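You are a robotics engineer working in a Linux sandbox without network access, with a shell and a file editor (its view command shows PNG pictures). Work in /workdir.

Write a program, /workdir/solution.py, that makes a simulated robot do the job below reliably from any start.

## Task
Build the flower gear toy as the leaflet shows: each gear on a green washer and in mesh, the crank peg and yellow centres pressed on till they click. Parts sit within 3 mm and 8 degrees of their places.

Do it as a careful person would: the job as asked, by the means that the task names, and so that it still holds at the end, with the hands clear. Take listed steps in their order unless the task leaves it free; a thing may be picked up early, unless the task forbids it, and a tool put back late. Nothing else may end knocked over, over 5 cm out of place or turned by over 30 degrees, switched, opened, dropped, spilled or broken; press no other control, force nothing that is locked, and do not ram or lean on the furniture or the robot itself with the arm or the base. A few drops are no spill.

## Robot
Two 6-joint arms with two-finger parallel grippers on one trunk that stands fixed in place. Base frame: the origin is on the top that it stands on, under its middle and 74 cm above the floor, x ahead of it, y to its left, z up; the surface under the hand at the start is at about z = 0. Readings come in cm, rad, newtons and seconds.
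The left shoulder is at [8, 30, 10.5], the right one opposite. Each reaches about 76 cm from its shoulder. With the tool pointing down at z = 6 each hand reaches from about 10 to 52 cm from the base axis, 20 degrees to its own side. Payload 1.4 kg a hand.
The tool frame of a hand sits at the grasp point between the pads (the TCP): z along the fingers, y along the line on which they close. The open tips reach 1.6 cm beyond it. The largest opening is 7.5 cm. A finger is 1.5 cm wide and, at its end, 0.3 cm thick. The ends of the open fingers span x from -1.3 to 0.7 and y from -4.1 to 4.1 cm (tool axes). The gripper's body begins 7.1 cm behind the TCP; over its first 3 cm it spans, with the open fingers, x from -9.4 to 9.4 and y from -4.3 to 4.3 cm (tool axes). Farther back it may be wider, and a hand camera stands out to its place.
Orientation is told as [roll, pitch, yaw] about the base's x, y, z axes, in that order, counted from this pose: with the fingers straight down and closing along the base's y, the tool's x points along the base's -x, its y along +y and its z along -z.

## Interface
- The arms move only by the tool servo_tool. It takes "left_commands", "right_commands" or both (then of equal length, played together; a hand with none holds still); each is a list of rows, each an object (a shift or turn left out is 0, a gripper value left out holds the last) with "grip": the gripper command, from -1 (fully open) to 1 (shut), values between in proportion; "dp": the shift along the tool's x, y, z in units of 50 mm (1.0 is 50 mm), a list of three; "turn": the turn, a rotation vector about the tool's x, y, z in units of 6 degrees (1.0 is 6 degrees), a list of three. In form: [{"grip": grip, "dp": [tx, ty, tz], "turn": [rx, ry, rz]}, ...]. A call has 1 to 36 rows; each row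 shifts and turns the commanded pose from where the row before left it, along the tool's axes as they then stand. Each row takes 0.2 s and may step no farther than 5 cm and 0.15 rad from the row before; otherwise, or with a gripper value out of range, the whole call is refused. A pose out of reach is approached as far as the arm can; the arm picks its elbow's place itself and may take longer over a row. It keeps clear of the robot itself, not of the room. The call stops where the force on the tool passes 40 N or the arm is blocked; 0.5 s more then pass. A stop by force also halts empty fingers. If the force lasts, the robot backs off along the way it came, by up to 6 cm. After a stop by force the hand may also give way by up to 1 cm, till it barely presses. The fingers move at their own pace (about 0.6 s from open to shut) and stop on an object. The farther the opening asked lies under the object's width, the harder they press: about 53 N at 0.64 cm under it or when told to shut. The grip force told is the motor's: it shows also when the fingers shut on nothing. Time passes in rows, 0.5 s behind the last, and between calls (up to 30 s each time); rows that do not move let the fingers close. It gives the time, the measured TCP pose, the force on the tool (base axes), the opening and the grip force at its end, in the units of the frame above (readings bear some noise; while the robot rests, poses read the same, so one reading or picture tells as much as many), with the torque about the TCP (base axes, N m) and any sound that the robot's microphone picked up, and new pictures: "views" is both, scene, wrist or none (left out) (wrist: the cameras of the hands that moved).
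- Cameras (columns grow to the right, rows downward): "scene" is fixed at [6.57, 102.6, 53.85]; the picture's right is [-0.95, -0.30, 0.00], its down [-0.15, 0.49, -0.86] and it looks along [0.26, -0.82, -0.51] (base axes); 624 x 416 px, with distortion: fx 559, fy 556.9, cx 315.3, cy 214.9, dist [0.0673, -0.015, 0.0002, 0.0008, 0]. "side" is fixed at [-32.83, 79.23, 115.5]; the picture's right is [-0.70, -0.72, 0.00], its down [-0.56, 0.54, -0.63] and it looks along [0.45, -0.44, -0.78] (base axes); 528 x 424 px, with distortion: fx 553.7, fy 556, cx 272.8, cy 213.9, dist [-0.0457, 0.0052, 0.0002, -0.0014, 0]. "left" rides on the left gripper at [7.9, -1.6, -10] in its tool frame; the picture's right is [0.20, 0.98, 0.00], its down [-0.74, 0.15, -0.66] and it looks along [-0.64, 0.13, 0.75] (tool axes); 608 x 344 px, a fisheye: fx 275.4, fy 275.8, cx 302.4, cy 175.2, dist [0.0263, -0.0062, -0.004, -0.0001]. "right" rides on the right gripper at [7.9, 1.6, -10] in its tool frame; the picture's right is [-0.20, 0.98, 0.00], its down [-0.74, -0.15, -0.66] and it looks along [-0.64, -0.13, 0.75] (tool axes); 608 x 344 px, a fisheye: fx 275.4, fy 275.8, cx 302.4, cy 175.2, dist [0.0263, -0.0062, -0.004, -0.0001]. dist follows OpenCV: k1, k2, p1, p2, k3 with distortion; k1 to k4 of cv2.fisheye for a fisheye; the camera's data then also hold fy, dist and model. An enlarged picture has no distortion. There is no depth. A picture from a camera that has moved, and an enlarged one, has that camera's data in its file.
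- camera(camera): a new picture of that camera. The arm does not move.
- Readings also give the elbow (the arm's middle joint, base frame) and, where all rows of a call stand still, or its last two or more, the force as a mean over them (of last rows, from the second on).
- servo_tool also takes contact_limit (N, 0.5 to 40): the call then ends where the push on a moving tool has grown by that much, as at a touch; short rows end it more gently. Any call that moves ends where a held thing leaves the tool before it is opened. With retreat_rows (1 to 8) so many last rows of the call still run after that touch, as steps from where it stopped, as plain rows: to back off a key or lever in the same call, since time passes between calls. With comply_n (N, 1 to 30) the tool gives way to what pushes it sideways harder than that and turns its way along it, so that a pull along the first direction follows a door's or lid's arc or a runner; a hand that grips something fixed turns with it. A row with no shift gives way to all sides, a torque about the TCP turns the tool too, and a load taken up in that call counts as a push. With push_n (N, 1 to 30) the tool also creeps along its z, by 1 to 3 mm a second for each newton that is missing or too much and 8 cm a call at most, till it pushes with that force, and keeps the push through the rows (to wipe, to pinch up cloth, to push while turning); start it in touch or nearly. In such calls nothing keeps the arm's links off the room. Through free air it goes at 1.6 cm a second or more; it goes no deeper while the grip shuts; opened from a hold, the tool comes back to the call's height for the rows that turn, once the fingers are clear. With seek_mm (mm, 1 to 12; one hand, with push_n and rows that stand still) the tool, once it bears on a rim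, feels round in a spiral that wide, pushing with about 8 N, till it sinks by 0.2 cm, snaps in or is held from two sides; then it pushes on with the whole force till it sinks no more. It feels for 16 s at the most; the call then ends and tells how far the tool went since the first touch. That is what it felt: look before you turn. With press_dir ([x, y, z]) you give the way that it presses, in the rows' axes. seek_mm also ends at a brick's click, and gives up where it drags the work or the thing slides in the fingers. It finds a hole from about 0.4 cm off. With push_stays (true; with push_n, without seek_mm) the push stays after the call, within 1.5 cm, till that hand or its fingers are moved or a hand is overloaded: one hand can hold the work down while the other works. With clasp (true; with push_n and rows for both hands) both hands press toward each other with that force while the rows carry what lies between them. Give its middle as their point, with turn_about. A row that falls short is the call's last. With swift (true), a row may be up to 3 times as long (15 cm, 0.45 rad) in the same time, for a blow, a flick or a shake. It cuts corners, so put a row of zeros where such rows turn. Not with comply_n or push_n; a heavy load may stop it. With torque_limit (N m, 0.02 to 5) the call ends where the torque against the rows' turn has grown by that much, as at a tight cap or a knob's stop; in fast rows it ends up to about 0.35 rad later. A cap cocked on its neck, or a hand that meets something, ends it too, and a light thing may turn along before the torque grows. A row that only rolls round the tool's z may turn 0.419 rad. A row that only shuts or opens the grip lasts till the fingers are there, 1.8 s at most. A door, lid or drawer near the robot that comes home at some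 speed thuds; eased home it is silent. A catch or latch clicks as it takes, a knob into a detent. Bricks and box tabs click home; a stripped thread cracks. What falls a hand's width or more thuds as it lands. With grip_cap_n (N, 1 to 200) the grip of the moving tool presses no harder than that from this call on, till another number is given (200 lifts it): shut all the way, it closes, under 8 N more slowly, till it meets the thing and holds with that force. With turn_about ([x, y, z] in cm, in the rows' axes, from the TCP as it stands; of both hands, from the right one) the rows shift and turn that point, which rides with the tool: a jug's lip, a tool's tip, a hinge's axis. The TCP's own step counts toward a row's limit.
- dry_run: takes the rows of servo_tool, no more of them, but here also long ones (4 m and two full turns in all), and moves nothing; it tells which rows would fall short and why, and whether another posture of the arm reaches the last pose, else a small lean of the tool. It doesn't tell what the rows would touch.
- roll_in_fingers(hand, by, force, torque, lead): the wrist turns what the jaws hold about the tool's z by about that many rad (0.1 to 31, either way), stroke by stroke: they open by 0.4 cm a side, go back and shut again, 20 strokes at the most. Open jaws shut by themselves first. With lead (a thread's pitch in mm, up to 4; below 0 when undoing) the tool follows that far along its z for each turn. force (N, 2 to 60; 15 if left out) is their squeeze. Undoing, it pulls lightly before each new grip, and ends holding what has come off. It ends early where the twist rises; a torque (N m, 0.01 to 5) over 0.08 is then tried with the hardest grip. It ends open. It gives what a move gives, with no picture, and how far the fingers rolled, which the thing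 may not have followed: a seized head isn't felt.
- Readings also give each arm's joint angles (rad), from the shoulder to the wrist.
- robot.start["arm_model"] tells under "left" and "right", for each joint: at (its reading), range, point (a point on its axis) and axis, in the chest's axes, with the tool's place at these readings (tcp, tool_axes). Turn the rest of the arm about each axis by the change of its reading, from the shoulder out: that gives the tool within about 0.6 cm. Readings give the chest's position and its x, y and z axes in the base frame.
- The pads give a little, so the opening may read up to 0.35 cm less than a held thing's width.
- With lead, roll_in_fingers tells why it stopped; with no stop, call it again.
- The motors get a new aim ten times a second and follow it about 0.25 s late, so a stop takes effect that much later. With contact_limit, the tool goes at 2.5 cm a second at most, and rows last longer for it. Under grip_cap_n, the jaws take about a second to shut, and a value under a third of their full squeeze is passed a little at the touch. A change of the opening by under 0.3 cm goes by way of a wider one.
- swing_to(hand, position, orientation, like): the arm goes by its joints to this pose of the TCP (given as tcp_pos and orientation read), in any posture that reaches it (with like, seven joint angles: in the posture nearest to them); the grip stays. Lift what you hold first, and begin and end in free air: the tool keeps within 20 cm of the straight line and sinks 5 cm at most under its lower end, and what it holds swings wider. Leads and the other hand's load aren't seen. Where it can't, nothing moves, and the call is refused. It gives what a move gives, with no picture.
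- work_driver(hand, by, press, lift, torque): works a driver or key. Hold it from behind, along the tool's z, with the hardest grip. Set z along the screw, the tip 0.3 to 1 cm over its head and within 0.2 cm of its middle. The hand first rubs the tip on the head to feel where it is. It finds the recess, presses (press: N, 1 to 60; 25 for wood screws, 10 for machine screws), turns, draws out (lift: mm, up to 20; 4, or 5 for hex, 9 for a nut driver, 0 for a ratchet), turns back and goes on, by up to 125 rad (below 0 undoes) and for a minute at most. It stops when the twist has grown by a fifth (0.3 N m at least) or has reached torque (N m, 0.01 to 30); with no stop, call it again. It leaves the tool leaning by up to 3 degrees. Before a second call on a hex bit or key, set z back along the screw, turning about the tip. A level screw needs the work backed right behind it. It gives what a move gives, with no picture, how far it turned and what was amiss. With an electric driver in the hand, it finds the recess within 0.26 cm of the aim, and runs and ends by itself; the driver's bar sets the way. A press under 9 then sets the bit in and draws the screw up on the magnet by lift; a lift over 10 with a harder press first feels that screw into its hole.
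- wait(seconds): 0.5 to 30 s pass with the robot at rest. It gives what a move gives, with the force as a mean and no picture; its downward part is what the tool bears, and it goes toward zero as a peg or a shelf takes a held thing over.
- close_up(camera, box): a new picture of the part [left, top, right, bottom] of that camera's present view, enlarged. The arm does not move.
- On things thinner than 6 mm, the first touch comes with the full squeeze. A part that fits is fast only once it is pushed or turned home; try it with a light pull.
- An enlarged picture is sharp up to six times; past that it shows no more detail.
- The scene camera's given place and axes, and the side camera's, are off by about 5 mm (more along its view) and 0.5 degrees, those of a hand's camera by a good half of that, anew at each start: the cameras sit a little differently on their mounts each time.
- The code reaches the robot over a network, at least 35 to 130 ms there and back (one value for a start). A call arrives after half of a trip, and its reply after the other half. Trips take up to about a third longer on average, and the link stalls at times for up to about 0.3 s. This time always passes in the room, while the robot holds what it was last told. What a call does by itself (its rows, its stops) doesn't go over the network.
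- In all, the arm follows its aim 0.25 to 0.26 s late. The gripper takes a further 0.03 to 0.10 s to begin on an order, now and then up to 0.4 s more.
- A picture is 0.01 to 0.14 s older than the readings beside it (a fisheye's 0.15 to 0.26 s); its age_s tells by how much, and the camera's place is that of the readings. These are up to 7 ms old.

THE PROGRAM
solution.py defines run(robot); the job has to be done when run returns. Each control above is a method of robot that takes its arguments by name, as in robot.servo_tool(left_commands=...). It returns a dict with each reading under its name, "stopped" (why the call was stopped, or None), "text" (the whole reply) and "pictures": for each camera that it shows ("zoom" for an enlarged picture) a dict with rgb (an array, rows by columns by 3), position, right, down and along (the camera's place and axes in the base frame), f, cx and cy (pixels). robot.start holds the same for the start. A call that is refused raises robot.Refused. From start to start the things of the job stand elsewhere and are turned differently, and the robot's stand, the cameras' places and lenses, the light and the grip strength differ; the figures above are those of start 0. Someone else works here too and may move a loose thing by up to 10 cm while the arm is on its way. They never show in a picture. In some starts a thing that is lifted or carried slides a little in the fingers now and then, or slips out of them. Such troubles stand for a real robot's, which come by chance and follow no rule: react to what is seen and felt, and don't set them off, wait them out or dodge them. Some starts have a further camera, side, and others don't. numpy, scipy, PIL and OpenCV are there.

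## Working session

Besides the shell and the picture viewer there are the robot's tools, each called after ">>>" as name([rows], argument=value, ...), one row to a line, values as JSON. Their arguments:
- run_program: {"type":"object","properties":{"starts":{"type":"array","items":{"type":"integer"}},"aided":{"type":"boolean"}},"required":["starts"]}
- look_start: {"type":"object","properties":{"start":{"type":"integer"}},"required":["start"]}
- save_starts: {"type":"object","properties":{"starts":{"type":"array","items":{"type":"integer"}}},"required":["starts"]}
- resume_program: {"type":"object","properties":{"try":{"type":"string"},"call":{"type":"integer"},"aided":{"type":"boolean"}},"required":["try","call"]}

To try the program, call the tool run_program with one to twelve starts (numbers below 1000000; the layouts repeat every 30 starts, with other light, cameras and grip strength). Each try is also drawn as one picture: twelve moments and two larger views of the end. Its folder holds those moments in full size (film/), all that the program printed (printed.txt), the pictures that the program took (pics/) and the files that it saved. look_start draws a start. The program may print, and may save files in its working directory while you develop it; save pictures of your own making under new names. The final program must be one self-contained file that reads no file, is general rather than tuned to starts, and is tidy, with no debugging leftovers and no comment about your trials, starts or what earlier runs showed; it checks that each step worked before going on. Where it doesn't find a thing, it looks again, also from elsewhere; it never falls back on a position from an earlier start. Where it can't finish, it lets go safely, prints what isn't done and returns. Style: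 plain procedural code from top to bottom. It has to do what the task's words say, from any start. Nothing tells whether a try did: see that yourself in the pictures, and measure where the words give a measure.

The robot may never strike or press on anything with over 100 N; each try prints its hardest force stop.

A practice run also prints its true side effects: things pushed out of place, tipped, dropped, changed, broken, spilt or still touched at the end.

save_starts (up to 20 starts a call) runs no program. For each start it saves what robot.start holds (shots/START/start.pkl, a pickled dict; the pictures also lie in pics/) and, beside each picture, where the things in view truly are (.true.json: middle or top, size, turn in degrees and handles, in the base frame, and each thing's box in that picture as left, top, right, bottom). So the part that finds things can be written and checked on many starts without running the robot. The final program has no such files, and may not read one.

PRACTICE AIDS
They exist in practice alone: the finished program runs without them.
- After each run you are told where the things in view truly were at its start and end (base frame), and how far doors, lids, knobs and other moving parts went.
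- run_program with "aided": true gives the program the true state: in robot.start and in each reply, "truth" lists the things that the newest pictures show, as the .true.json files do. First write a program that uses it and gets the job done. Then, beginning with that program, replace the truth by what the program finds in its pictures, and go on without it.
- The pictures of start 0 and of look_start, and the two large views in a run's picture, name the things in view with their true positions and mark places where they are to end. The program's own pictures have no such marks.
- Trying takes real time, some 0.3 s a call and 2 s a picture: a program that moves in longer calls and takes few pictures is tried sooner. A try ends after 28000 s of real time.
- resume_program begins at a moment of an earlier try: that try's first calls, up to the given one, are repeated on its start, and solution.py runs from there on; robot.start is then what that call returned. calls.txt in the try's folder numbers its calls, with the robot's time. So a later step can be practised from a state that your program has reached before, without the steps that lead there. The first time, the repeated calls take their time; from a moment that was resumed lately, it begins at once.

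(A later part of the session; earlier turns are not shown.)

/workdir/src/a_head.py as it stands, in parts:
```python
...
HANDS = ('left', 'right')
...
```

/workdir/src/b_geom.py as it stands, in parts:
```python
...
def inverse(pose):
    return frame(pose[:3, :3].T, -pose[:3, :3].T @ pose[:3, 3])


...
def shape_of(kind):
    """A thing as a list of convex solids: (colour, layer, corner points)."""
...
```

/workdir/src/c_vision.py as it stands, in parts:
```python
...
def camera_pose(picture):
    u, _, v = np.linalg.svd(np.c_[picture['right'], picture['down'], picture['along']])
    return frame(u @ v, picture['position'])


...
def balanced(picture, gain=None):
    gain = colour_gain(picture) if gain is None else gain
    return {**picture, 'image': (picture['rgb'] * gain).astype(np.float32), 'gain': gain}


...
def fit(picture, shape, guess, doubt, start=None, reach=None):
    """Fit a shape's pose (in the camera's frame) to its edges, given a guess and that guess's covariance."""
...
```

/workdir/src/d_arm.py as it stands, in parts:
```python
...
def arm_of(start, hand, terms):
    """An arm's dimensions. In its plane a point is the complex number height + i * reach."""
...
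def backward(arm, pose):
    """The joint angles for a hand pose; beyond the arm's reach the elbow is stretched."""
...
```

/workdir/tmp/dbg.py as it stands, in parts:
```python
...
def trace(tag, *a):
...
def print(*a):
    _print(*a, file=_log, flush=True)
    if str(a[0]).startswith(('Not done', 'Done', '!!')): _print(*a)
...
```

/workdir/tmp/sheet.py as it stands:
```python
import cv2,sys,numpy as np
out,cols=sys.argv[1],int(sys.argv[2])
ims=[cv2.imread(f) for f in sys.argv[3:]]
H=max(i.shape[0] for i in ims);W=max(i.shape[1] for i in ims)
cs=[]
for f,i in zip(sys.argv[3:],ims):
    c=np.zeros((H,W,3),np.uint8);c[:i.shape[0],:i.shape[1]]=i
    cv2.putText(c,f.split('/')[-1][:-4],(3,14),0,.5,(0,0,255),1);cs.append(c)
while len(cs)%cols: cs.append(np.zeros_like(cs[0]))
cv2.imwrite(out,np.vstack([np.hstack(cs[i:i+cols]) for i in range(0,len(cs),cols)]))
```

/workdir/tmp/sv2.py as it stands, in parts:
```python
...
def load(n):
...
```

>>> run_program(starts=[24,7,17,19,1,2,4,5], aided=true)

```text
start 24: the program ran to its end; ended at 724 s after 412 calls; force stops 0; side effects: none; picture: runs/023_start24/film.png
truly, at the start (base frame, cm): gear board middle [32.0, 11.0, 2.9], turned -90.0 degrees; leaf washer middle [41.8, -7.3, 0.5], turned 42.0 degrees; petal gear middle [28.6, 54.9, 1.0], turned 53.0 degrees; leaf washer middle [13.1, -2.9, 0.5], turned 122.0 degrees; petal gear middle [32.1, 28.5, 1.0], turned 90.0 degrees; leaf washer middle [25.0, -11.6, 0.5], turned -124.0 degrees; petal gear middle [40.4, 31.3, 1.0], turned -176.0 degrees; leaf washer middle [18.1, 3.3, 0.5], turned -39.0 degrees; petal gear middle [24.8, 38.1, 1.0], turned 155.0 degrees; leaf washer middle [32.6, -16.8, 0.5], turned -178.0 degrees; petal gear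 middle [7.2, 15.4, 1.0], turned -51.0 degrees; flower centre middle [12.7, -21.8, 0.6], turned 98.0 degrees; flower centre middle [59.4, -13.3, 0.6], turned -62.0 degrees; flower centre middle [45.7, 7.3, 0.6], turned -85.0 degrees; flower centre middle [19.8, 12.4, 0.6], turned 50.0 degrees; flower centre middle [48.1, -13.6, 0.6], turned 10.0 degrees
truly, at the end (base frame, cm): gear board middle [32.0, 11.0, 2.9], turned -90.0 degrees; leaf washer middle [31.5, 11.2, 2.8], turned 76.0 degrees; petal gear middle [31.5, 19.0, 4.1], turned -29.0 degrees; leaf washer middle [34.1, 14.7, 2.8], turned 170.0 degrees; petal gear middle [34.2, 14.7, 4.2], turned 54.0 degrees; leaf washer middle [34.1, 7.3, 2.8], turned -129.0 degrees; petal gear middle [31.4, 11.1, 4.2], turned 140.0 degrees; leaf washer middle [31.7, 19.0, 2.7], turned -6.0 degrees; petal gear middle [34.1, 7.4, 4.2], turned 86.0 degrees; petal gear middle [31.5, 3.0, 4.2], turned -63.0 degrees; flower centre middle [31.6, 3.0, 5.8], turned 131.0 degrees; flower centre middle [34.1, 7.4, 5.8], turned -15.0 degrees; flower centre middle [34.2, 14.7, 5.8], turned -59.0 degrees; flower centre middle [31.6, 19.0, 5.8], turned 81.0 degrees; flower centre middle [31.4, 11.1, 5.8], turned 48.0 degrees; crank peg middle [33.3, 18.1, 5.7], turned 140.0 degrees
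Done

start 7: the program ran to its end; ended at 1017 s after 604 calls; force stops 0; side effects: none; picture: runs/023_start7/film.png
truly, at the start (base frame, cm): gear board middle [33.8, 23.4, 2.9], turned -2.0 degrees; leaf washer middle [14.9, 11.4, 0.5], turned 173.0 degrees; petal gear middle [39.3, 59.7, 1.0], turned 164.0 degrees; leaf washer middle [47.1, 12.5, 0.5], turned 82.0 degrees; petal gear middle [25.0, 39.0, 1.0], turned 5.0 degrees; leaf washer middle [25.2, -5.0, 0.5], turned 165.0 degrees; petal gear middle [44.7, 35.5, 1.0], turned 99.0 degrees; leaf washer middle [44.3, -12.1, 0.5], turned -109.0 degrees; petal gear middle [17.8, 60.3, 1.0], turned 60.0 degrees; leaf washer middle [33.5, 0.9, 0.5], turned 130.0 degrees; petal gear middle [11.8, 47.3, 1.0], turned -129.0 degrees; flower centre middle [15.8, 28.9, 0.6], turned 77.0 degrees; flower centre middle [9.4, -1.0, 0.6], turned 143.0 degrees; flower centre middle [14.8, 3.4, 0.6], turned 62.0 degrees; flower centre middle [47.6, 3.7, 0.6], turned 40.0 degrees; flower centre middle [21.5, 8.6, 0.6], turned -169.0 degrees
truly, at the end (base frame, cm): gear board middle [33.8, 23.4, 2.9], turned -1.0 degrees; leaf washer middle [30.1, 25.5, 2.8], turned -137.0 degrees; petal gear middle [25.8, 23.0, 4.1], turned 120.0 degrees; leaf washer middle [37.4, 25.4, 2.8], turned 153.0 degrees; petal gear middle [30.2, 25.6, 4.2], turned -39.0 degrees; leaf washer middle [33.7, 22.6, 2.8], turned -124.0 degrees; petal gear middle [33.7, 22.7, 4.2], turned 86.0 degrees; leaf washer middle [41.9, 22.6, 2.8], turned -29.0 degrees; petal gear middle [37.5, 25.3, 4.2], turned -8.0 degrees; leaf washer middle [25.8, 23.2, 2.7], turned 141.0 degrees; petal gear middle [41.8, 22.7, 4.2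], turned 118.0 degrees; flower centre middle [30.2, 25.7, 5.8], turned 26.0 degrees; flower centre middle [9.4, -1.0, 0.6], turned 143.0 degrees; flower centre middle [33.7, 22.8, 5.8], turned 122.0 degrees; flower centre middle [25.8, 23.1, 5.8], turned 99.0 degrees; flower centre middle [37.5, 25.4, 5.8], turned -122.0 degrees
Not done: yellow 15

start 17: the program ran to its end; ended at 241 s after 149 calls; force stops 0; side effects: none; picture: runs/023_start17/film.png
truly, at the start (base frame, cm): gear board middle [35.2, 22.6, 2.9], turned 92.0 degrees; leaf washer middle [2.5, -13.0, 0.5], turned -114.0 degrees; petal gear middle [44.5, 58.2, 1.0], turned 25.0 degrees; leaf washer middle [24.3, -15.2, 0.5], turned -167.0 degrees; petal gear middle [27.2, 64.4, 1.0], turned 124.0 degrees; leaf washer middle [19.2, 15.0, 0.5], turned -113.0 degrees; petal gear middle [20.7, 47.8, 1.0], turned 146.0 degrees; leaf washer middle [36.1, 4.4, 0.5], turned -116.0 degrees; petal gear middle [21.0, 30.5, 1.0], turned -123.0 degrees; leaf washer middle [43.6, -16.2, 0.5], turned -50.0 degrees; petal gear middle [4.4, 46.3, 1.0], turned 140.0 degrees; flower centre middle [9.5, 0.4, 0.6], turned 176.0 degrees; flower centre middle [16.7, 22.6, 0.6], turned 92.0 degrees; flower centre middle [47.7, 2.7, 0.6], turned 5.0 degrees; flower centre middle [13.3, 14.6, 0.6], turned -5.0 degrees; flower centre middle [26.7, 5.8, 0.6], turned 19.0 degrees
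truly, at the end (base frame, cm): gear board middle [35.2, 22.7, 2.9], turned 92.0 degrees; leaf washer middle [2.5, -13.0, 0.5], turned -114.0 degrees; petal gear middle [44.5, 58.2, 1.0], turned 25.0 degrees; leaf washer middle [24.3, -15.2, 0.5], turned -167.0 degrees; petal gear middle [27.2, 64.4, 1.0], turned 124.0 degrees; leaf washer middle [35.5, 30.6, 2.8], turned -54.0 degrees; petal gear middle [20.7, 47.8, 1.0], turned 146.0 degrees; leaf washer middle [33.0, 26.1, 2.8], turned -103.0 degrees; petal gear middle [21.0, 30.5, 1.0], turned -123.0 degrees; leaf washer middle [43.6, -16.2, 0.5], turned -50.0 degrees; petal gear middle [4.4, 46.3, 1.0], turned 140.0 degrees; flower centre middle [9.5, 0.4, 0.6], turned 176.0 degrees; flower centre middle [16.7, 22.6, 0.6], turned 92.0 degrees; flower centre middle [47.7, 2.7, 0.6], turned 5.0 degrees; flower centre middle [13.3, 14.6, 0.6], turned -5.0 degrees; flower centre middle [26.7, 5.8, 0.6], turned 19.0 degrees
Not done: green 2

start 19: the program ran to its end; ended at 240 s after 130 calls; force stops 0; side effects: none; picture: runs/023_start19/film.png
truly, at the start (base frame, cm): gear board middle [24.9, 7.5, 2.9], turned -140.0 degrees; leaf washer middle [46.0, 10.4, 0.5], turned 29.0 degrees; petal gear middle [49.1, 39.2, 1.0], turned 90.0 degrees; leaf washer middle [32.6, -1.1, 0.5], turned 61.0 degrees; petal gear middle [35.6, 23.0, 1.0], turned -73.0 degrees; leaf washer middle [-3.9, -21.8, 0.5], turned -37.0 degrees; petal gear middle [49.7, 17.0, 1.0], turned -162.0 degrees; leaf washer middle [16.7, -20.5, 0.5], turned -89.0 degrees; petal gear middle [24.4, 35.5, 1.0], turned 128.0 degrees; leaf washer middle [4.4, -10.2, 0.5], turned -31.0 degrees; petal gear middle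 [17.2, 20.7, 1.0], turned -135.0 degrees; flower centre middle [11.1, -5.6, 0.6], turned 95.0 degrees; flower centre middle [7.3, 6.4, 0.6], turned -148.0 degrees; flower centre middle [26.7, -25.0, 0.6], turned -74.0 degrees; flower centre middle [-9.1, 16.9, 0.6], turned -67.0 degrees; flower centre middle [10.6, -12.1, 0.6], turned 16.0 degrees
truly, at the end (base frame, cm): gear board middle [24.9, 7.5, 2.9], turned -140.0 degrees; leaf washer middle [30.9, 12.9, 2.8], turned -52.0 degrees; petal gear middle [49.1, 39.2, 1.0], turned 90.0 degrees; leaf washer middle [29.2, 8.3, 2.8], turned 83.0 degrees; petal gear middle [35.6, 23.0, 1.0], turned -73.0 degrees; leaf washer middle [-3.9, -21.8, 0.5], turned -37.0 degrees; petal gear middle [49.7, 17.0, 1.0], turned -162.0 degrees; leaf washer middle [24.6, 8.1, 2.8], turned 63.0 degrees; petal gear middle [24.4, 35.5, 1.0], turned 128.0 degrees; leaf washer middle [2.9, -4.9, 0.5], turned -38.0 degrees; petal gear middle [17.2, 20.7, 1.0], turned -135.0 degrees; flower centre middle [11.1, -5.6, 0.6], turned 95.0 degrees; flower centre middle [7.3, 6.4, 0.6], turned -148.0 degrees; flower centre middle [26.7, -25.0, 0.6], turned -74.0 degrees; flower centre middle [-9.1, 16.9, 0.6], turned -67.0 degrees; flower centre middle [10.6, -12.1, 0.6], turned 16.0 degrees
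!! nd=arm.name, position=pose[:3, 3].tolist(),
              ~~~~~~~~~~~~~~~~~~^^^^^^^^^^^^^^^^^^^^^^^^^^^^^^^^^^^^^^^^^^^^^^
                                 orientation=Rotation.from_matrix(pose[:3, :3]).as_euler('xyz').tolist()))
                                 ^^^^^^^^^^^^^^^^^^^^^^^^^^^^^^^^^^^^^^^^^^^^^^^^^^^^^^^^^^^^^^^^^^^^^^^^
  File "solution.py", line 1579, in call
    return getattr(self.robot, name)(**k)
           ~~~~~~~~~~~~~~~~~~~~~~~~~^^^^^
    return self._answer()
           ~~~~~~~~~~~~^^
Refused: it found no way there; nothing moved

start 1: the program ran to its end; ended at 773 s after 441 calls; force stops 0; side effects: none; picture: runs/023_start1/film.png
truly, at the start (base frame, cm): gear board middle [30.2, 18.3, 2.9], turned -91.0 degrees; leaf washer middle [21.3, -0.4, 0.5], turned 80.0 degrees; petal gear middle [45.7, 53.2, 1.0], turned -21.0 degrees; leaf washer middle [33.2, -17.4, 0.5], turned 94.0 degrees; petal gear middle [31.2, 41.6, 1.0], turned 170.0 degrees; leaf washer middle [47.6, -17.2, 0.5], turned -169.0 degrees; petal gear middle [14.8, 44.1, 1.0], turned -100.0 degrees; leaf washer middle [22.4, -8.9, 0.5], turned -20.0 degrees; petal gear middle [15.5, 35.1, 1.0], turned -160.0 degrees; leaf washer middle [30.8, -26.5, 0.5], turned -167.0 degrees; petal gear middle [30.1, 60.9, 1.0], turned 117.0 degrees; flower centre middle [15.4, 25.4, 0.6], turned 101.0 degrees; flower centre middle [33.8, -0.2, 0.6], turned 42.0 degrees; flower centre middle [29.3, 2.0, 0.6], turned 176.0 degrees; flower centre middle [41.0, 12.2, 0.6], turned -112.0 degrees; flower centre middle [36.1, -7.2, 0.6], turned 9.0 degrees
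truly, at the end (base frame, cm): gear board middle [30.2, 18.3, 2.9], turned -91.0 degrees; leaf washer middle [29.8, 26.4, 2.8], turned 153.0 degrees; petal gear middle [29.8, 26.3, 4.2], turned -34.0 degrees; leaf washer middle [32.2, 14.6, 2.8], turned 167.0 degrees; petal gear middle [32.5, 21.9, 4.2], turned 149.0 degrees; leaf washer middle [29.6, 18.3, 2.8], turned -76.0 degrees; petal gear middle [29.6, 18.4, 4.2], turned 136.0 degrees; leaf washer middle [32.6, 22.0, 2.8], turned 37.0 degrees; petal gear middle [32.2, 14.6, 4.2], turned 138.0 degrees; leaf washer middle [29.6, 10.2, 2.8], turned -103.0 degrees; petal gear middle [29.6, 10.3, 4.2], turned 24.0 degrees; flower centre middle [29.9, 26.3, 5.8], turned 61.0 degrees; flower centre middle [32.2, 14.6, 5.8], turned 59.0 degrees; flower centre middle [29.6, 18.4, 5.8], turned -159.0 degrees; flower centre middle [32.5, 22.0, 5.8], turned -122.0 degrees; flower centre middle [29.6, 10.3, 5.8], turned 103.0 degrees
Done

start 2: the program ran to its end; ended at 1005 s after 495 calls; force stops 0; side effects: none; picture: runs/023_start2/film.png
truly, at the start (base frame, cm): gear board middle [30.9, 11.8, 2.9], turned -90.0 degrees; leaf washer middle [47.6, 18.7, 0.5], turned 15.0 degrees; petal gear middle [38.3, 49.6, 1.0], turned -107.0 degrees; leaf washer middle [32.4, -27.0, 0.5], turned 107.0 degrees; petal gear middle [11.8, 13.5, 1.0], turned 111.0 degrees; leaf washer middle [49.1, -12.7, 0.5], turned -18.0 degrees; petal gear middle [35.7, 32.3, 1.0], turned -46.0 degrees; leaf washer middle [31.2, -6.3, 0.5], turned 125.0 degrees; petal gear middle [15.0, 46.3, 1.0], turned 119.0 degrees; leaf washer middle [48.8, 5.9, 0.5], turned -19.0 degrees; petal gear middle [18.8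, 32.7, 1.0], turned -25.0 degrees; flower centre middle [39.7, -9.7, 0.6], turned -39.0 degrees; flower centre middle [57.1, -4.4, 0.6], turned 104.0 degrees; flower centre middle [40.5, 22.9, 0.6], turned 150.0 degrees; flower centre middle [35.8, -14.0, 0.6], turned -150.0 degrees; flower centre middle [25.4, -22.9, 0.6], turned -60.0 degrees
truly, at the end (base frame, cm): gear board middle [30.9, 11.8, 2.9], turned -90.0 degrees; leaf washer middle [30.5, 19.9, 2.7], turned 66.0 degrees; petal gear middle [30.4, 19.8, 4.1], turned 174.0 degrees; leaf washer middle [30.3, 3.7, 2.8], turned -156.0 degrees; petal gear middle [33.1, 15.5, 4.2], turned 159.0 degrees; leaf washer middle [33.1, 8.3, 2.8], turned 21.0 degrees; petal gear middle [30.3, 11.9, 4.2], turned -86.0 degrees; petal gear middle [33.0, 8.2, 4.2], turned 11.0 degrees; leaf washer middle [33.1, 15.6, 2.8], turned 59.0 degrees; petal gear middle [30.4, 3.8, 4.2], turned -131.0 degrees; flower centre middle [33.1, 15.5, 5.8], turned -130.0 degrees; flower centre middle [30.3, 11.9, 5.8], turned 154.0 degrees; flower centre middle [30.4, 19.8, 5.8], turned 155.0 degrees; flower centre middle [33.0, 8.2, 5.8], turned -108.0 degrees; flower centre middle [30.5, 3.8, 5.8], turned -81.0 degrees; crank peg middle [28.4, 20.0, 5.7], turned 34.0 degrees
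Done

start 4: the program ran to its end; ended at 365 s after 174 calls; force stops 0; side effects: none; picture: runs/023_start4/film.png
truly, at the start (base frame, cm): gear board middle [32.0, 6.0, 2.9], turned -90.0 degrees; leaf washer middle [16.8, -0.9, 0.5], turned -60.0 degrees; petal gear middle [26.8, 46.1, 1.0], turned -119.0 degrees; leaf washer middle [29.2, -19.7, 0.5], turned -74.0 degrees; petal gear middle [15.8, 10.3, 1.0], turned -28.0 degrees; leaf washer middle [47.6, -18.0, 0.5], turned -143.0 degrees; petal gear middle [44.3, 24.1, 1.0], turned 172.0 degrees; leaf washer middle [32.1, -32.7, 0.5], turned 141.0 degrees; petal gear middle [46.4, 8.9, 1.0], turned 168.0 degrees; leaf washer middle [6.9, -15.1, 0.5], turned 154.0 degrees; petal gear middle [19.6, 28.1, 1.0], turned 46.0 degrees; flower centre middle [34.3, -26.0, 0.6], turned 149.0 degrees; flower centre middle [42.1, -0.4, 0.6], turned -68.0 degrees; flower centre middle [39.1, -16.7, 0.6], turned -129.0 degrees; flower centre middle [45.9, -10.6, 0.6], turned 10.0 degrees; flower centre middle [29.9, -13.0, 0.6], turned 129.0 degrees
truly, at the end (base frame, cm): gear board middle [32.0, 6.0, 2.9], turned -90.0 degrees; leaf washer middle [31.6, 14.0, 2.8], turned -13.0 degrees; petal gear middle [26.8, 46.1, 1.0], turned -119.0 degrees; leaf washer middle [31.5, 6.1, 2.8], turned -35.0 degrees; petal gear middle [15.8, 10.3, 1.0], turned -28.0 degrees; leaf washer middle [34.2, 9.7, 2.8], turned -105.0 degrees; petal gear middle [44.3, 24.1, 1.0], turned 172.0 degrees; leaf washer middle [34.0, 2.4, 2.8], turned 151.0 degrees; petal gear middle [46.4, 8.9, 1.0], turned 168.0 degrees; leaf washer middle [10.8, -23.1, 0.5], turned 138.0 degrees; petal gear middle [19.6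, 28.1, 1.0], turned 46.0 degrees; flower centre middle [34.3, -26.0, 0.6], turned 149.0 degrees; flower centre middle [42.1, -0.4, 0.6], turned -68.0 degrees; flower centre middle [39.1, -16.7, 0.6], turned -129.0 degrees; flower centre middle [45.9, -10.6, 0.6], turned 10.0 degrees; flower centre middle [29.9, -13.0, 0.6], turned 129.0 degrees
Not done: green 4

start 5: the program ran to its end; ended at 763 s after 442 calls; force stops 0; side effects: none; picture: runs/023_start5/film.png
truly, at the start (base frame, cm): gear board middle [31.1, -14.7, 2.9], turned -45.0 degrees; leaf washer middle [54.8, -28.2, 0.5], turned 42.0 degrees; petal gear middle [19.4, 7.6, 1.0], turned -147.0 degrees; leaf washer middle [41.4, -33.6, 0.5], turned -178.0 degrees; petal gear middle [16.9, -27.2, 1.0], turned 78.0 degrees; leaf washer middle [62.4, -35.2, 0.5], turned -18.0 degrees; petal gear middle [15.9, 19.0, 1.0], turned -75.0 degrees; leaf washer middle [27.2, -47.7, 0.5], turned -114.0 degrees; petal gear middle [13.4, -7.1, 1.0], turned -115.0 degrees; leaf washer middle [53.0, -52.5, 0.5], turned 157.0 degrees; petal gear middle [3.2, -15.3, 1.0], turned 131.0 degrees; flower centre middle [28.5, -29.4, 0.6], turned 145.0 degrees; flower centre middle [37.5, -47.7, 0.6], turned 143.0 degrees; flower centre middle [51.5, -23.2, 0.6], turned -141.0 degrees; flower centre middle [46.8, -46.2, 0.6], turned -143.0 degrees; flower centre middle [38.4, -2.2, 0.6], turned -132.0 degrees
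truly, at the end (base frame, cm): gear board middle [31.2, -14.7, 2.9], turned -45.0 degrees; leaf washer middle [25.2, -9.2, 2.7], turned 101.0 degrees; petal gear middle [25.2, -9.3, 4.1], turned -175.0 degrees; leaf washer middle [30.1, -10.5, 2.8], turned -123.0 degrees; petal gear middle [30.1, -10.5, 4.2], turned 164.0 degrees; leaf washer middle [30.7, -14.9, 2.8], turned 43.0 degrees; petal gear middle [30.7, -15.1, 4.2], turned 170.0 degrees; leaf washer middle [35.2, -15.8, 2.8], turned -64.0 degrees; petal gear middle [35.2, -15.7, 4.2], turned -165.0 degrees; leaf washer middle [36.4, -20.6, 2.8], turned 179.0 degrees; petal gear middle [36.5, -20.6, 4.2], turned 90.0 degrees; flower centre middle [30.7, -15.0, 5.8], turned 176.0 degrees; flower centre middle [36.5, -20.7, 5.8], turned -173.0 degrees; flower centre middle [30.1, -10.5, 5.8], turned -48.0 degrees; flower centre middle [35.2, -15.8, 5.8], turned -88.0 degrees; flower centre middle [25.1, -9.4, 5.8], turned -107.0 degrees
Done
```

```bash
cd /workdir; for s in 7 17 19 4; do echo "--- $s"; grep -E "^(==|!)|plan|search|dry run" runs/023_start$s/log.txt | tail -n 32 | grep -v "^==" | cut -c1-210 | uniq | tail -22; done
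```

```text
--- 7
! pick failed False 3.59
   plan yellow [ 8.64 -1.74] left 1.3 lean 0 yaw 20 None
   plan yellow [ 8.74 -1.78] left 0.8 lean 0 yaw 20 None
! pick failed False 3.58
   plan yellow [ 8.74 -1.78] left 1.2 lean 0 yaw 20 None
   plan yellow [ 8.71 -1.75] left 0.8 lean 0 yaw 20 None
! pick failed False 3.58
   plan yellow [ 8.71 -1.75] left 1.2 lean 0 yaw 20 None
   plan yellow [ 8.61 -1.76] left 0.9 lean 0 yaw 20 None
! pick failed False 3.58
   plan yellow [ 8.61 -1.76] left 1.3 lean 0 yaw 20 None
   plan yellow [ 8.74 -1.74] left 0.8 lean 0 yaw 20 None
! pick failed False 3.57
   plan yellow [ 8.74 -1.74] left 1.2 lean 0 yaw 20 None
   plan yellow [ 8.73 -1.77] left 0.8 lean 0 yaw 20 None
! pick failed False 3.56
   plan yellow [ 8.73 -1.77] left 1.2 lean 0 yaw 20 None
   plan yellow [ 8.7  -1.76] left 0.8 lean 0 yaw 20 None
! pick failed False 3.57
   plan yellow [ 8.7  -1.76] left 1.2 lean 0 yaw 20 None
   plan yellow [ 8.74 -1.76] left 0.8 lean 0 yaw 20 None
! pick failed False 3.56
--- 17
   plan green [  1.32 -14.39] left 1.5 lean 0 yaw -66 None
   plan green [  1.32 -14.39] left 1.9 lean 0 yaw -66 None
   plan green [  1.33 -14.41] left 1.6 lean 0 yaw -75 None
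   plan green [  1.33 -14.41] left 2.0 lean 0 yaw -75 None
   plan green [  1.39 -14.43] left 1.6 lean 0 yaw -75 None
   plan green [  1.39 -14.43] left 2.0 lean 0 yaw -75 None
   plan green [  1.46 -14.41] left 1.6 lean 0 yaw -75 None
   plan green [  1.46 -14.41] left 2.0 lean 0 yaw -75 None
   plan green [  1.43 -14.4 ] left 1.6 lean 0 yaw -75 None
   plan green [  1.43 -14.4 ] left 2.0 lean 0 yaw -75 None
   plan green [  1.39 -14.38] left 1.5 lean 0 yaw -66 None
   plan green [  1.39 -14.38] left 1.9 lean 0 yaw -66 None
   plan green [  1.33 -14.39] left 1.5 lean 0 yaw -66 None
   plan green [  1.33 -14.39] left 1.9 lean 0 yaw -66 None
   plan green [  1.36 -14.41] left 1.5 lean 0 yaw -66 None
   plan green [  1.36 -14.41] left 1.9 lean 0 yaw -66 None
   plan green [  1.35 -14.39] left 1.5 lean 0 yaw -66 None
   plan green [  1.35 -14.39] left 1.9 lean 0 yaw -66 None
   plan green [  1.33 -14.43] left 1.6 lean 0 yaw -75 None
   plan green [  1.33 -14.43] left 2.0 lean 0 yaw -75 None
   plan green [  1.42 -14.44] left 1.6 lean 0 yaw -75 None
   plan green [  1.42 -14.44] left 2.0 lean 0 yaw -75 None
--- 19
   plan green [  5.68 -10.91] left 1.5 lean 0 yaw -63 None
   plan green [  5.68 -10.91] left 1.9 lean 0 yaw -63 None
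   plan green [ 4.08 -5.42] right 5.4 lean 10 yaw -40 None
   plan green [ 18.58 -21.39] right 2.8 lean 0 yaw -70 None
   plan green [ 17.82 -20.19] right 2.2 lean 0 yaw -40 None
   plan green [ -2.61 -22.36] left 4.3 lean 20 yaw 0 None
   dry run: left hand would fall short: row 16, 17, 18, 19, 20 (row 16: the arm would meet the other arm; short by 1.3 cm and 0.035 rad; another posture of the arm reaches the last pose)
   dry run: left hand would fall short: row 16, 17, 18, 19, 20, 21 (row 16: the arm would meet the other arm; short by 3.1 cm and 0.07 rad; another posture of the arm reaches the last pose)
   dry run: left hand would fall short: row 15, 16, 17, 18, 19, 20, 21 (row 15: the arm would meet the robot's body; short by 1.9 cm and 0.0 rad; another posture of the arm reaches the last pose)
   dry run: left hand would fall short: row 16, 17, 18, 19, 20, 21, 22, 23, 24 (row 16: the arm would meet the robot's body; short by 3.7 cm and 0.0 rad; another posture of the arm reaches the last pose)
! go failed left [ -2.1  -19.15   9.04] [10.11  6.44] 6.442256914616755
   dry run: left hand would fall short: row 17, 18, 19, 20 (row 17: the arm would meet the other arm; short by 5.5 cm and 0.07 rad; another posture of the arm reaches the last pose)
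   dry run: left hand would fall short: row 16, 17, 18, 19, 20, 21, 22 (row 16: the arm would meet the other arm; short by 2.4 cm and 0.035 rad; another posture of the arm reaches the last pose)
   dry run: left hand would fall short: row 16, 17, 18, 19, 20, 21, 22 (row 16: the arm would meet the other arm; short by 3.5 cm and 0.035 rad; another posture of the arm reaches the last pose)
   dry run: left hand would fall short: row 14, 15, 16, 17, 18, 19, 20, 21 (row 14: the arm would meet the robot's body; short by 2.8 cm and 0.0 rad; another posture of the arm reaches the last pose)
! go failed left [ -4.54 -19.17   9.05] [10.11  6.45] 6.269388227421554
   dry run: left hand would fall short: row 16, 17, 18, 19, 20 (row 16: the arm would meet the other arm; short by 3.9 cm and 0.052 rad; another posture of the arm reaches the last pose)
! go failed left [ -4.29 -19.58   9.04] [10.11  6.44] 6.442256914616748
   plan green [ -2.61 -22.36] left 4.9 lean 32 yaw 36 [42. 18.  0.]
! go failed left [ -6.33 -18.54   9.03] [6.28 6.46] 6.253175901023647
! go failed left [ -5.03 -17.61   9.03] [5.72 6.46] 5.720405245461909
!! nd=arm.name, position=pose[:3, 3].tolist(),
--- 4
   plan green [ 11.11 -23.44] right 7.6 lean -26 yaw -7 [15. -6.  0.]
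   dry run: right hand would fall short: row 4, 5, 6, 7, 8, 9, 10, 12 (row 4: the arm would meet the robot's body; short by 0.5 cm and 0.035 rad; no clear posture reaches the last pose from here)
   dry run: right hand would fall short: row 16, 17, 18, 19, 20, 21, 23 (row 16: the arm would meet the robot's body; short by 0.4 cm and 0.0 rad; no clear posture reaches the last pose from here)
   dry run: right hand would fall short: row 11, 12, 13, 14 (row 11: the arm would meet the robot's body; short by 1.5 cm and 0.052 rad; no clear posture reaches the last pose from here)
   dry run: right hand would fall short: row 16, 17, 18, 19, 20, 21, 23 (row 16: the arm would meet the robot's body; short by 0.4 cm and 0.0 rad; no clear posture reaches the last pose from here)
   dry run: right hand would fall short: row 11, 12, 13, 14 (row 11: the arm would meet the robot's body; short by 1.5 cm and 0.052 rad; no clear posture reaches the last pose from here)
! go failed right [ 11.43 -23.12   3.69] [6.39 1.05] 1.0505747789632487
   plan green [ 11.11 -23.44] left 8.4 lean 45 yaw -14 [18.  3.  0.]
   plan green [ 32.45 -32.87] right 1.8 lean 0 yaw -12 None
   plan green [ 32.15 -33.02] right 1.4 lean 0 yaw -11 None
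   search green [ 39.15 -33.02   0.  ]
   search green [ 32.15 -26.02   0.  ]
   search green [ 25.15 -33.02   0.  ]
   search green [ 32.15 -40.02   0.  ]
   search green [18. 28.  0.]
   search green [ 4. 42.  0.]
   search green [  4. -14.   0.]
   plan green [ 11.17 -23.34] left 8.2 lean 45 yaw -15 [18.  3.  0.]
   search green [ 18.17 -23.34  -0.  ]
   search green [ 11.17 -16.34  -0.  ]
   plan green [ 11.09 -23.45] left 8.4 lean 45 yaw -14 [18.  3.  0.]
   plan green [ 10.9  -25.49] left inf lean 0 yaw 175 None
```

```bash
cd /workdir && awk '/plan yellow \[ 8\./{c++} c>=1' runs/023_start7/log.txt | head -42 | cut -c1-130; echo; awk '/plan green \[  1\./{c++} c>=1' runs/023_start17/log.txt | head -22 | cut -c1-130
```

```text
   plan yellow [ 8.49 -1.77] left 1.4 lean 0 yaw 20 None
   go 0 99 [0.74 7.76] 0.74
      . 734s c420 l lag [-7  5 -3  1  6  6] w 3.58 F [-0.  1. -0.]  
   board 0.34 0.25 [-0.25 -0.25  0.  ]
  #130 sight board len 40.2 share 0.35 noise 0.20 d [ 0.44 -2.66 -1.26] [-0.27  0.05 -0.17]
   plan yellow [ 8.75 -1.76] left 0.8 lean 0 yaw 20 None
   go None 99 [7.8 1. ] 1.0
      . 737s c422 l lag [ -1  10   9 -10   7   1] w 3.58 F [ 0. -1.  1.]  
   located yellow loose 0.93 [ 0.06 -0.12  0.  ]
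  #131 sight yellow len 6.2 share 0.81 noise 0.68 d [ 0.27 -0.69  0.32] [-0.06 -0.01 -2.01]
      . 739s c423 l lag [ -4   9  15 -13  14   8] w 3.58 F [-1. -1.  3.]  
      . 741s c424 l lag [ -6  25  35 -45  16   9] w 3.60 F [-0. -2. 10.]  
   touch 0.65 0.5 0.05
   astride [0.13 0.19 0.65]
! pick failed False 3.6
      . 742s c425 l lag [  1   5  16 -15  12   5] w 3.58 F [-1.  0.  2.]  
      . 743s c426 l lag [  1   5  16 -15  12   5] w 3.58 F [-1. -0.  3.]  
      . 745s c427 l lag [ -4 -24  -1   8   2   3] w 3.58 F [-0.  1. -2.]  
   plan yellow [ 8.75 -1.76] left 1.2 lean 0 yaw 20 None
   go None 99 [1.62 7.76] 1.62
      . 748s c429 l lag [ -7 -20  -5  12  11   7] w 3.58 F [ 1.  0. -2.]  
   board 0.33 0.33 [-0.25  0.    0.  ]
  #132 sight board len 41.3 share 0.36 noise 0.20 d [-0.79 -0.67 -1.11] [-0.05  0.19 -0.11]
   plan yellow [ 8.79 -1.79] left 0.8 lean 0 yaw 20 None
   go None 99 [7.76 1.  ] 1.0
      . 751s c431 l lag [ -2   3  20 -18  -3  -2] w 3.58 F [-0. -0.  1.]  
   located yellow loose 0.94 [ 0.06 -0.12  0.  ]
  #133 sight yellow len 6.4 share 0.84 noise 0.78 d [ 0.22 -0.75  0.21] [-0.04 -0.   -0.3 ]
      . 752s c432 l lag [  1  11  13 -15  13   8] w 3.58 F [-1.  2.  4.]  
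      . 754s c433 l lag [  2  24  37 -51  14   7] w 3.58 F [-0. -0. 10.]  
   touch 0.63 0.5 0.05
   astride [-0.03  0.02  0.63]
! pick failed False 3.58
      . 756s c434 l lag [  2   9  12 -11  12   7] w 3.60 F [-0. -1.  4.]  
      . 757s c435 l lag [  2  10  12 -11  12   6] w 3.60 F [-0. -1.  4.]  
      . 758s c436 l lag [ -4 -21  -7  12   2   1] w 3.60 F [ 0.  1. -2.]  
   plan yellow [ 8.79 -1.79] left 1.2 lean 0 yaw 20 None
   go None 99 [1.57 7.76] 1.57
      . 761s c438 l lag [ -8 -16 -12  17   8   5] w 3.60 F [ 0.  0. -2.]  
   board 0.34 0.34 [-0.25  0.    0.  ]
  #134 sight board len 42.6 share 0.37 noise 0.20 d [-0.29 -1.51 -1.16] [-0.1   0.17 -0.25]
   plan yellow [ 8.65 -1.77] left 0.9 lean 0 yaw 20 None

   plan green [  1.81 -14.14] left 1.9 lean 0 yaw -67 None
   go 0 99 [1.35 5.09] 1.35
      . 137s c66 l lag [  3 -15  42 -24  -5  -8] w 5.05 F [ 0. -0.  0.]  
   board 0.0 0.0 [0. 0. 0.]
   plan green [  1.41 -14.54] left 1.4 lean 0 yaw -39 None
   dry run: left hand would fall short: row 17 (row 17: the arm would meet the robot's body; short by 1.9 cm and 0.0 rad; no clear
   dry run: left hand would fall short: row 18 (row 18: the arm would meet the robot's body; short by 1.7 cm and 0.0 rad; no clear
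   dry run: left hand would fall short: row 18 (row 18: the arm would meet the robot's body; short by 1.9 cm and 0.0 rad; no clear
   dry run: left hand would fall short: row 22 (row 22: the arm would meet the robot's body; short by 1.7 cm and 0.0 rad; no clear
   dry run: left hand would fall short: row 20 (row 20: the arm would meet the robot's body; short by 1.8 cm and 0.0 rad; no clear
! go failed left [  1.51 -14.44   3.5 ] [4.61 1.  ] 1.0000000000000036
   plan green [  1.41 -14.54] left 1.6 lean 0 yaw -75 None
   go None 99 [4.61 1.  ] 1.0
      . 141s c73 l lag [ -6 -26  29 -21  -9  -8] w 5.05 F [-1. -4.  0.]  
   located green loose 0.73 [-0.3   0.3   0.05]
  #23 sight green len 1.0 share 0.08 noise 2.96 d [-1.72  2.91  0.98] [-0.12  0.08  3.36]
   plan green [  1.41 -14.54] left 2.0 lean 0 yaw -75 None
   go None 99 [1.1  4.13] 1.1
      . 143s c75 l lag [-5 -3 11  1 -7 -3] w 5.05 F [ 1.  2. -1.]  
   board 0.0 0.0 [0. 0. 0.]
   plan green [  1.28 -14.43] left 1.6 lean 0 yaw -75 None
   go None 99 [4.13 1.  ] 1.0
```

View /workdir/runs/023_start7/film.png

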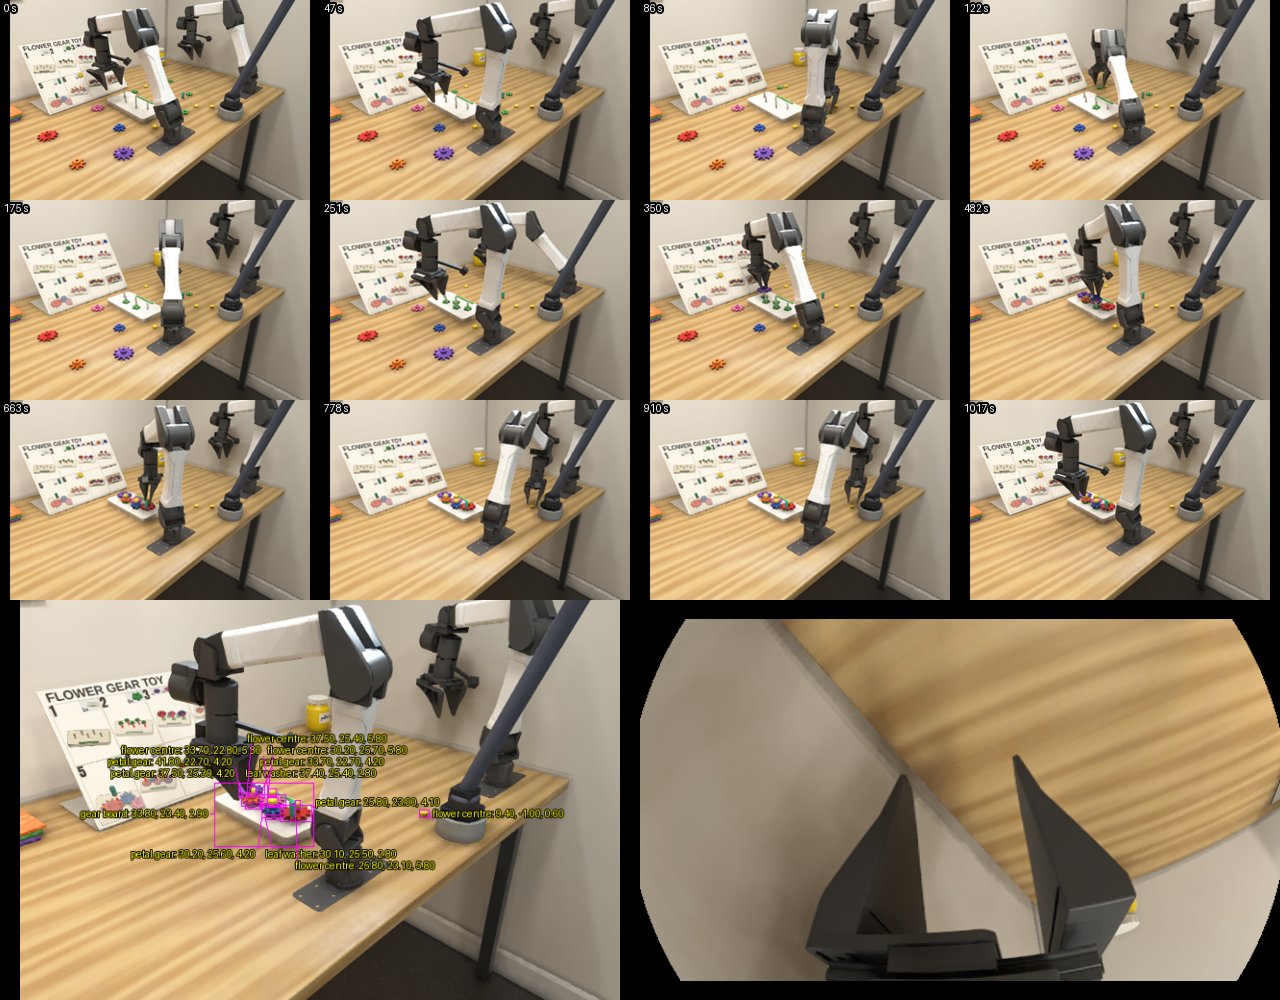

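```bash
cd /workdir && cat > tmp/t.py <<'E'
import re,glob,numpy as np
for f in sorted(glob.glob('/workdir/runs/02[23]_*/log.txt')):
    R={'left':[],'right':[]};last=None
    for l in open(f):
        m=re.match(r'\s*plan (\w+) \[\s*(\S+)\s+(\S+?)\s*\] (\w+) \S+ lean (\S+) yaw (\S+)',l)
        if m: last=m
        m=re.match(r'\s*touch (\S+)',l)
        if m and last:
            x,y=float(last[2])-8,float(last[3])-(30 if last[4]=='left' else -30)
            e=(round(np.degrees(np.arctan2(y,x))),round(np.hypot(x,y)),int(last[5]),float(m[1]))
            if not R[last[4]] or abs(R[last[4]][-1][0]-e[0])>2: R[last[4]].append(e)
            last=None
    if '022_start24' in f: continue
    for a in R:
        if R[a]: print(f.split('/')[-2][4:],a[0],' '.join('%d/%d%s:%.2f'%(h,r,'L%d'%l if l else '',t) for h,r,l,t in sorted(R[a])))
E
python3 tmp/t.py; python3 tmp/tr.py 023_start17 23 ; cp tmp/a.png tmp/b.png;  python3 tmp/tr.py 023_start7 130 131; python3 tmp/sheet.py tmp/a.png 1 tmp/a.png tmp/b.png
```

```text
start0 l -55/43:0.21 -53/41:0.24 -47/41:0.13 -47/41:0.22 -35/43:0.07 -15/14:0.15 -10/23:0.01 19/41:0.06 20/24:0.07 37/46L10:0.01 47/32:0.17 59/15:0.18
start0 r 35/39:0.19
start3 l -86/20:0.07 -76/28:0.05 -74/35:0.07 -71/32:0.04 -67/33:0.06 -63/26:0.05 -41/49L10:0.15 -30/42:0.16 -17/34:0.06 -13/21:0.11 -2/32:0.11 25/26:0.13
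start3 r 1/37:-0.21 4/21:-0.01 23/37:-0.09 30/23:0.06 51/19:0.17 67/33:0.13 69/29:0.20
start9 l -92/19:0.27 -72/28:0.16 -67/33:0.18 -63/21:0.19 -51/9:0.20 -25/42:0.26 0/31:-0.01 41/18:0.15
start9 r 20/38L10:0.08 25/25L10:0.16 32/15:0.16 37/46L10:-0.06
start1 l -70/42:0.32 -69/15:0.25 -67/33:0.47 -62/41:0.14 -53/35:0.16 -53/47:0.14 -49/40:0.14 -33/9:0.14 -28/37:-0.06 28/26:0.01 33/44:-0.15 37/9L-14:0.10 56/38:0.04 67/15:0.29
start1 r 9/23L10:0.11 18/42:0.10 27/28:0.13
start17 l -57/18:0.25 -43/37:0.39
start19 l -93/41:0.64 -50/40:0.26 -26/43:0.29
start19 r 45/14:0.25
start2 l -81/16:0.31 -70/32:0.39 -66/42:0.34 -62/41:0.20 -57/42:0.41 -50/49:0.29 -29/46:0.09 -14/39:0.31 -10/31:0.01 8/26:0.03 22/9:0.23 38/34:0.00 77/18:0.25
start2 r 9/25:0.26 24/20:0.20 25/45L10:-0.06 32/33:0.11
start24 l -95/15:0.45 -82/33:0.38 -70/28:0.29 -69/45:0.29 -62/43:0.19 -57/21:0.16 -54/47L10:0.08 -32/44:-0.04 -4/24:-0.00 2/32:-0.10 27/18:0.11 51/32:0.22
start24 r 17/53L32:-0.18 22/42L10:-0.08 28/27:0.19 34/40L10:0.06 64/9:0.43
start4 l -74/32:0.47
start4 r -7/24:0.10 16/41L20:0.04 25/24L10:0.16
start5 l -51/14:0.26
start5 r -43/26:0.12 -31/35:0.05 -27/51L20:0.08 -23/42:0.08 -17/28:-0.01 -7/34:0.12 1/21:-0.01 1/47L10:0.30 9/44:0.02 16/10:0.08 42/41:0.11 66/33:0.26 72/40:0.29 76/24:0.13 83/31:0.29 106/15:0.28
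start7 l -89/32:0.65 -77/28:0.51 -72/20:0.42 -65/39:0.54 -61/34:0.40 -60/25:0.29 -50/39:0.41 -50/40:0.31 -34/47:0.20 -30/47L10:0.29 -11/7L-14:-0.03 9/36:-0.13 29/18:-0.04 45/42:0.03 74/32:0.20 82/18:0.15
start7 r 27/40:0.22
```

View /workdir/tmp/a.png

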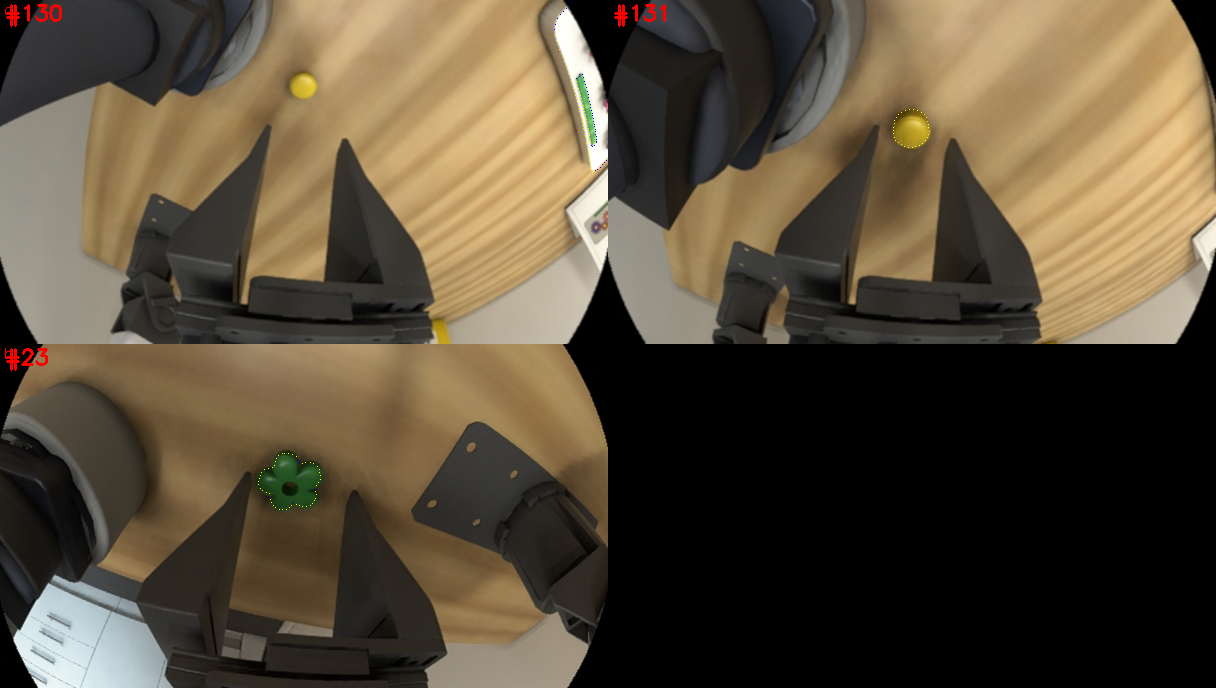

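```bash
cd /workdir/tmp && cat > base2.py <<'E'
from tr import *
import json,os
from scipy.optimize import least_squares
np.set_printoptions(precision=2,suppress=True,linewidth=200)
sh=shape_of('board');data={}
for d in sorted(glob.glob('/workdir/runs/023_*')):
    s=int(d.split('start')[1]);st=pickle.load(open(f'/workdir/shots/{s}/start.pkl','rb'))
    arms=[arm_of(st,h,None) for h in HANDS];T=pickle.load(open(d+'/trace.pkl','rb'));rows=[]
    for t in T:
        if t[0]=='sight' and t[1]=='board' and t[5]>45:
            pic=t[2];f=fit(balanced(pic,pic['gain']),sh,t[3],np.diag([2,2,2,.1,.1,.1])**2,None,0.15)
            eye=camera_pose(pic)
            qs=[backward(a,eye@inverse(a.mount)) for a in arms]
            i=0 if abs(pic['cx']-st['pictures']['left']['cx'])<1e-6 and abs(pic['f']-st['pictures']['left']['f'])<1e-6 and (abs(pic['f']-st['pictures']['right']['f'])>1e-6 or abs(qs[0][4])<abs(qs[1][4])) else 1
            rows.append((i,qs[i],f.pose,f.doubt))
    b=[t for t in st['truth'] if t['name']=='gear board'] if 'truth' in st else None
    data[s]=(arms,rows);print(s,len(rows),sum(r[0] for r in rows),flush=True)
pickle.dump(data,open('base2.pkl','wb'))
E
python3 base2.py
```

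```text
1 44 19
17 13 8
19 13 6
2 49 12
24 50 39
4 20 9
5 43 35
7 46 10
```

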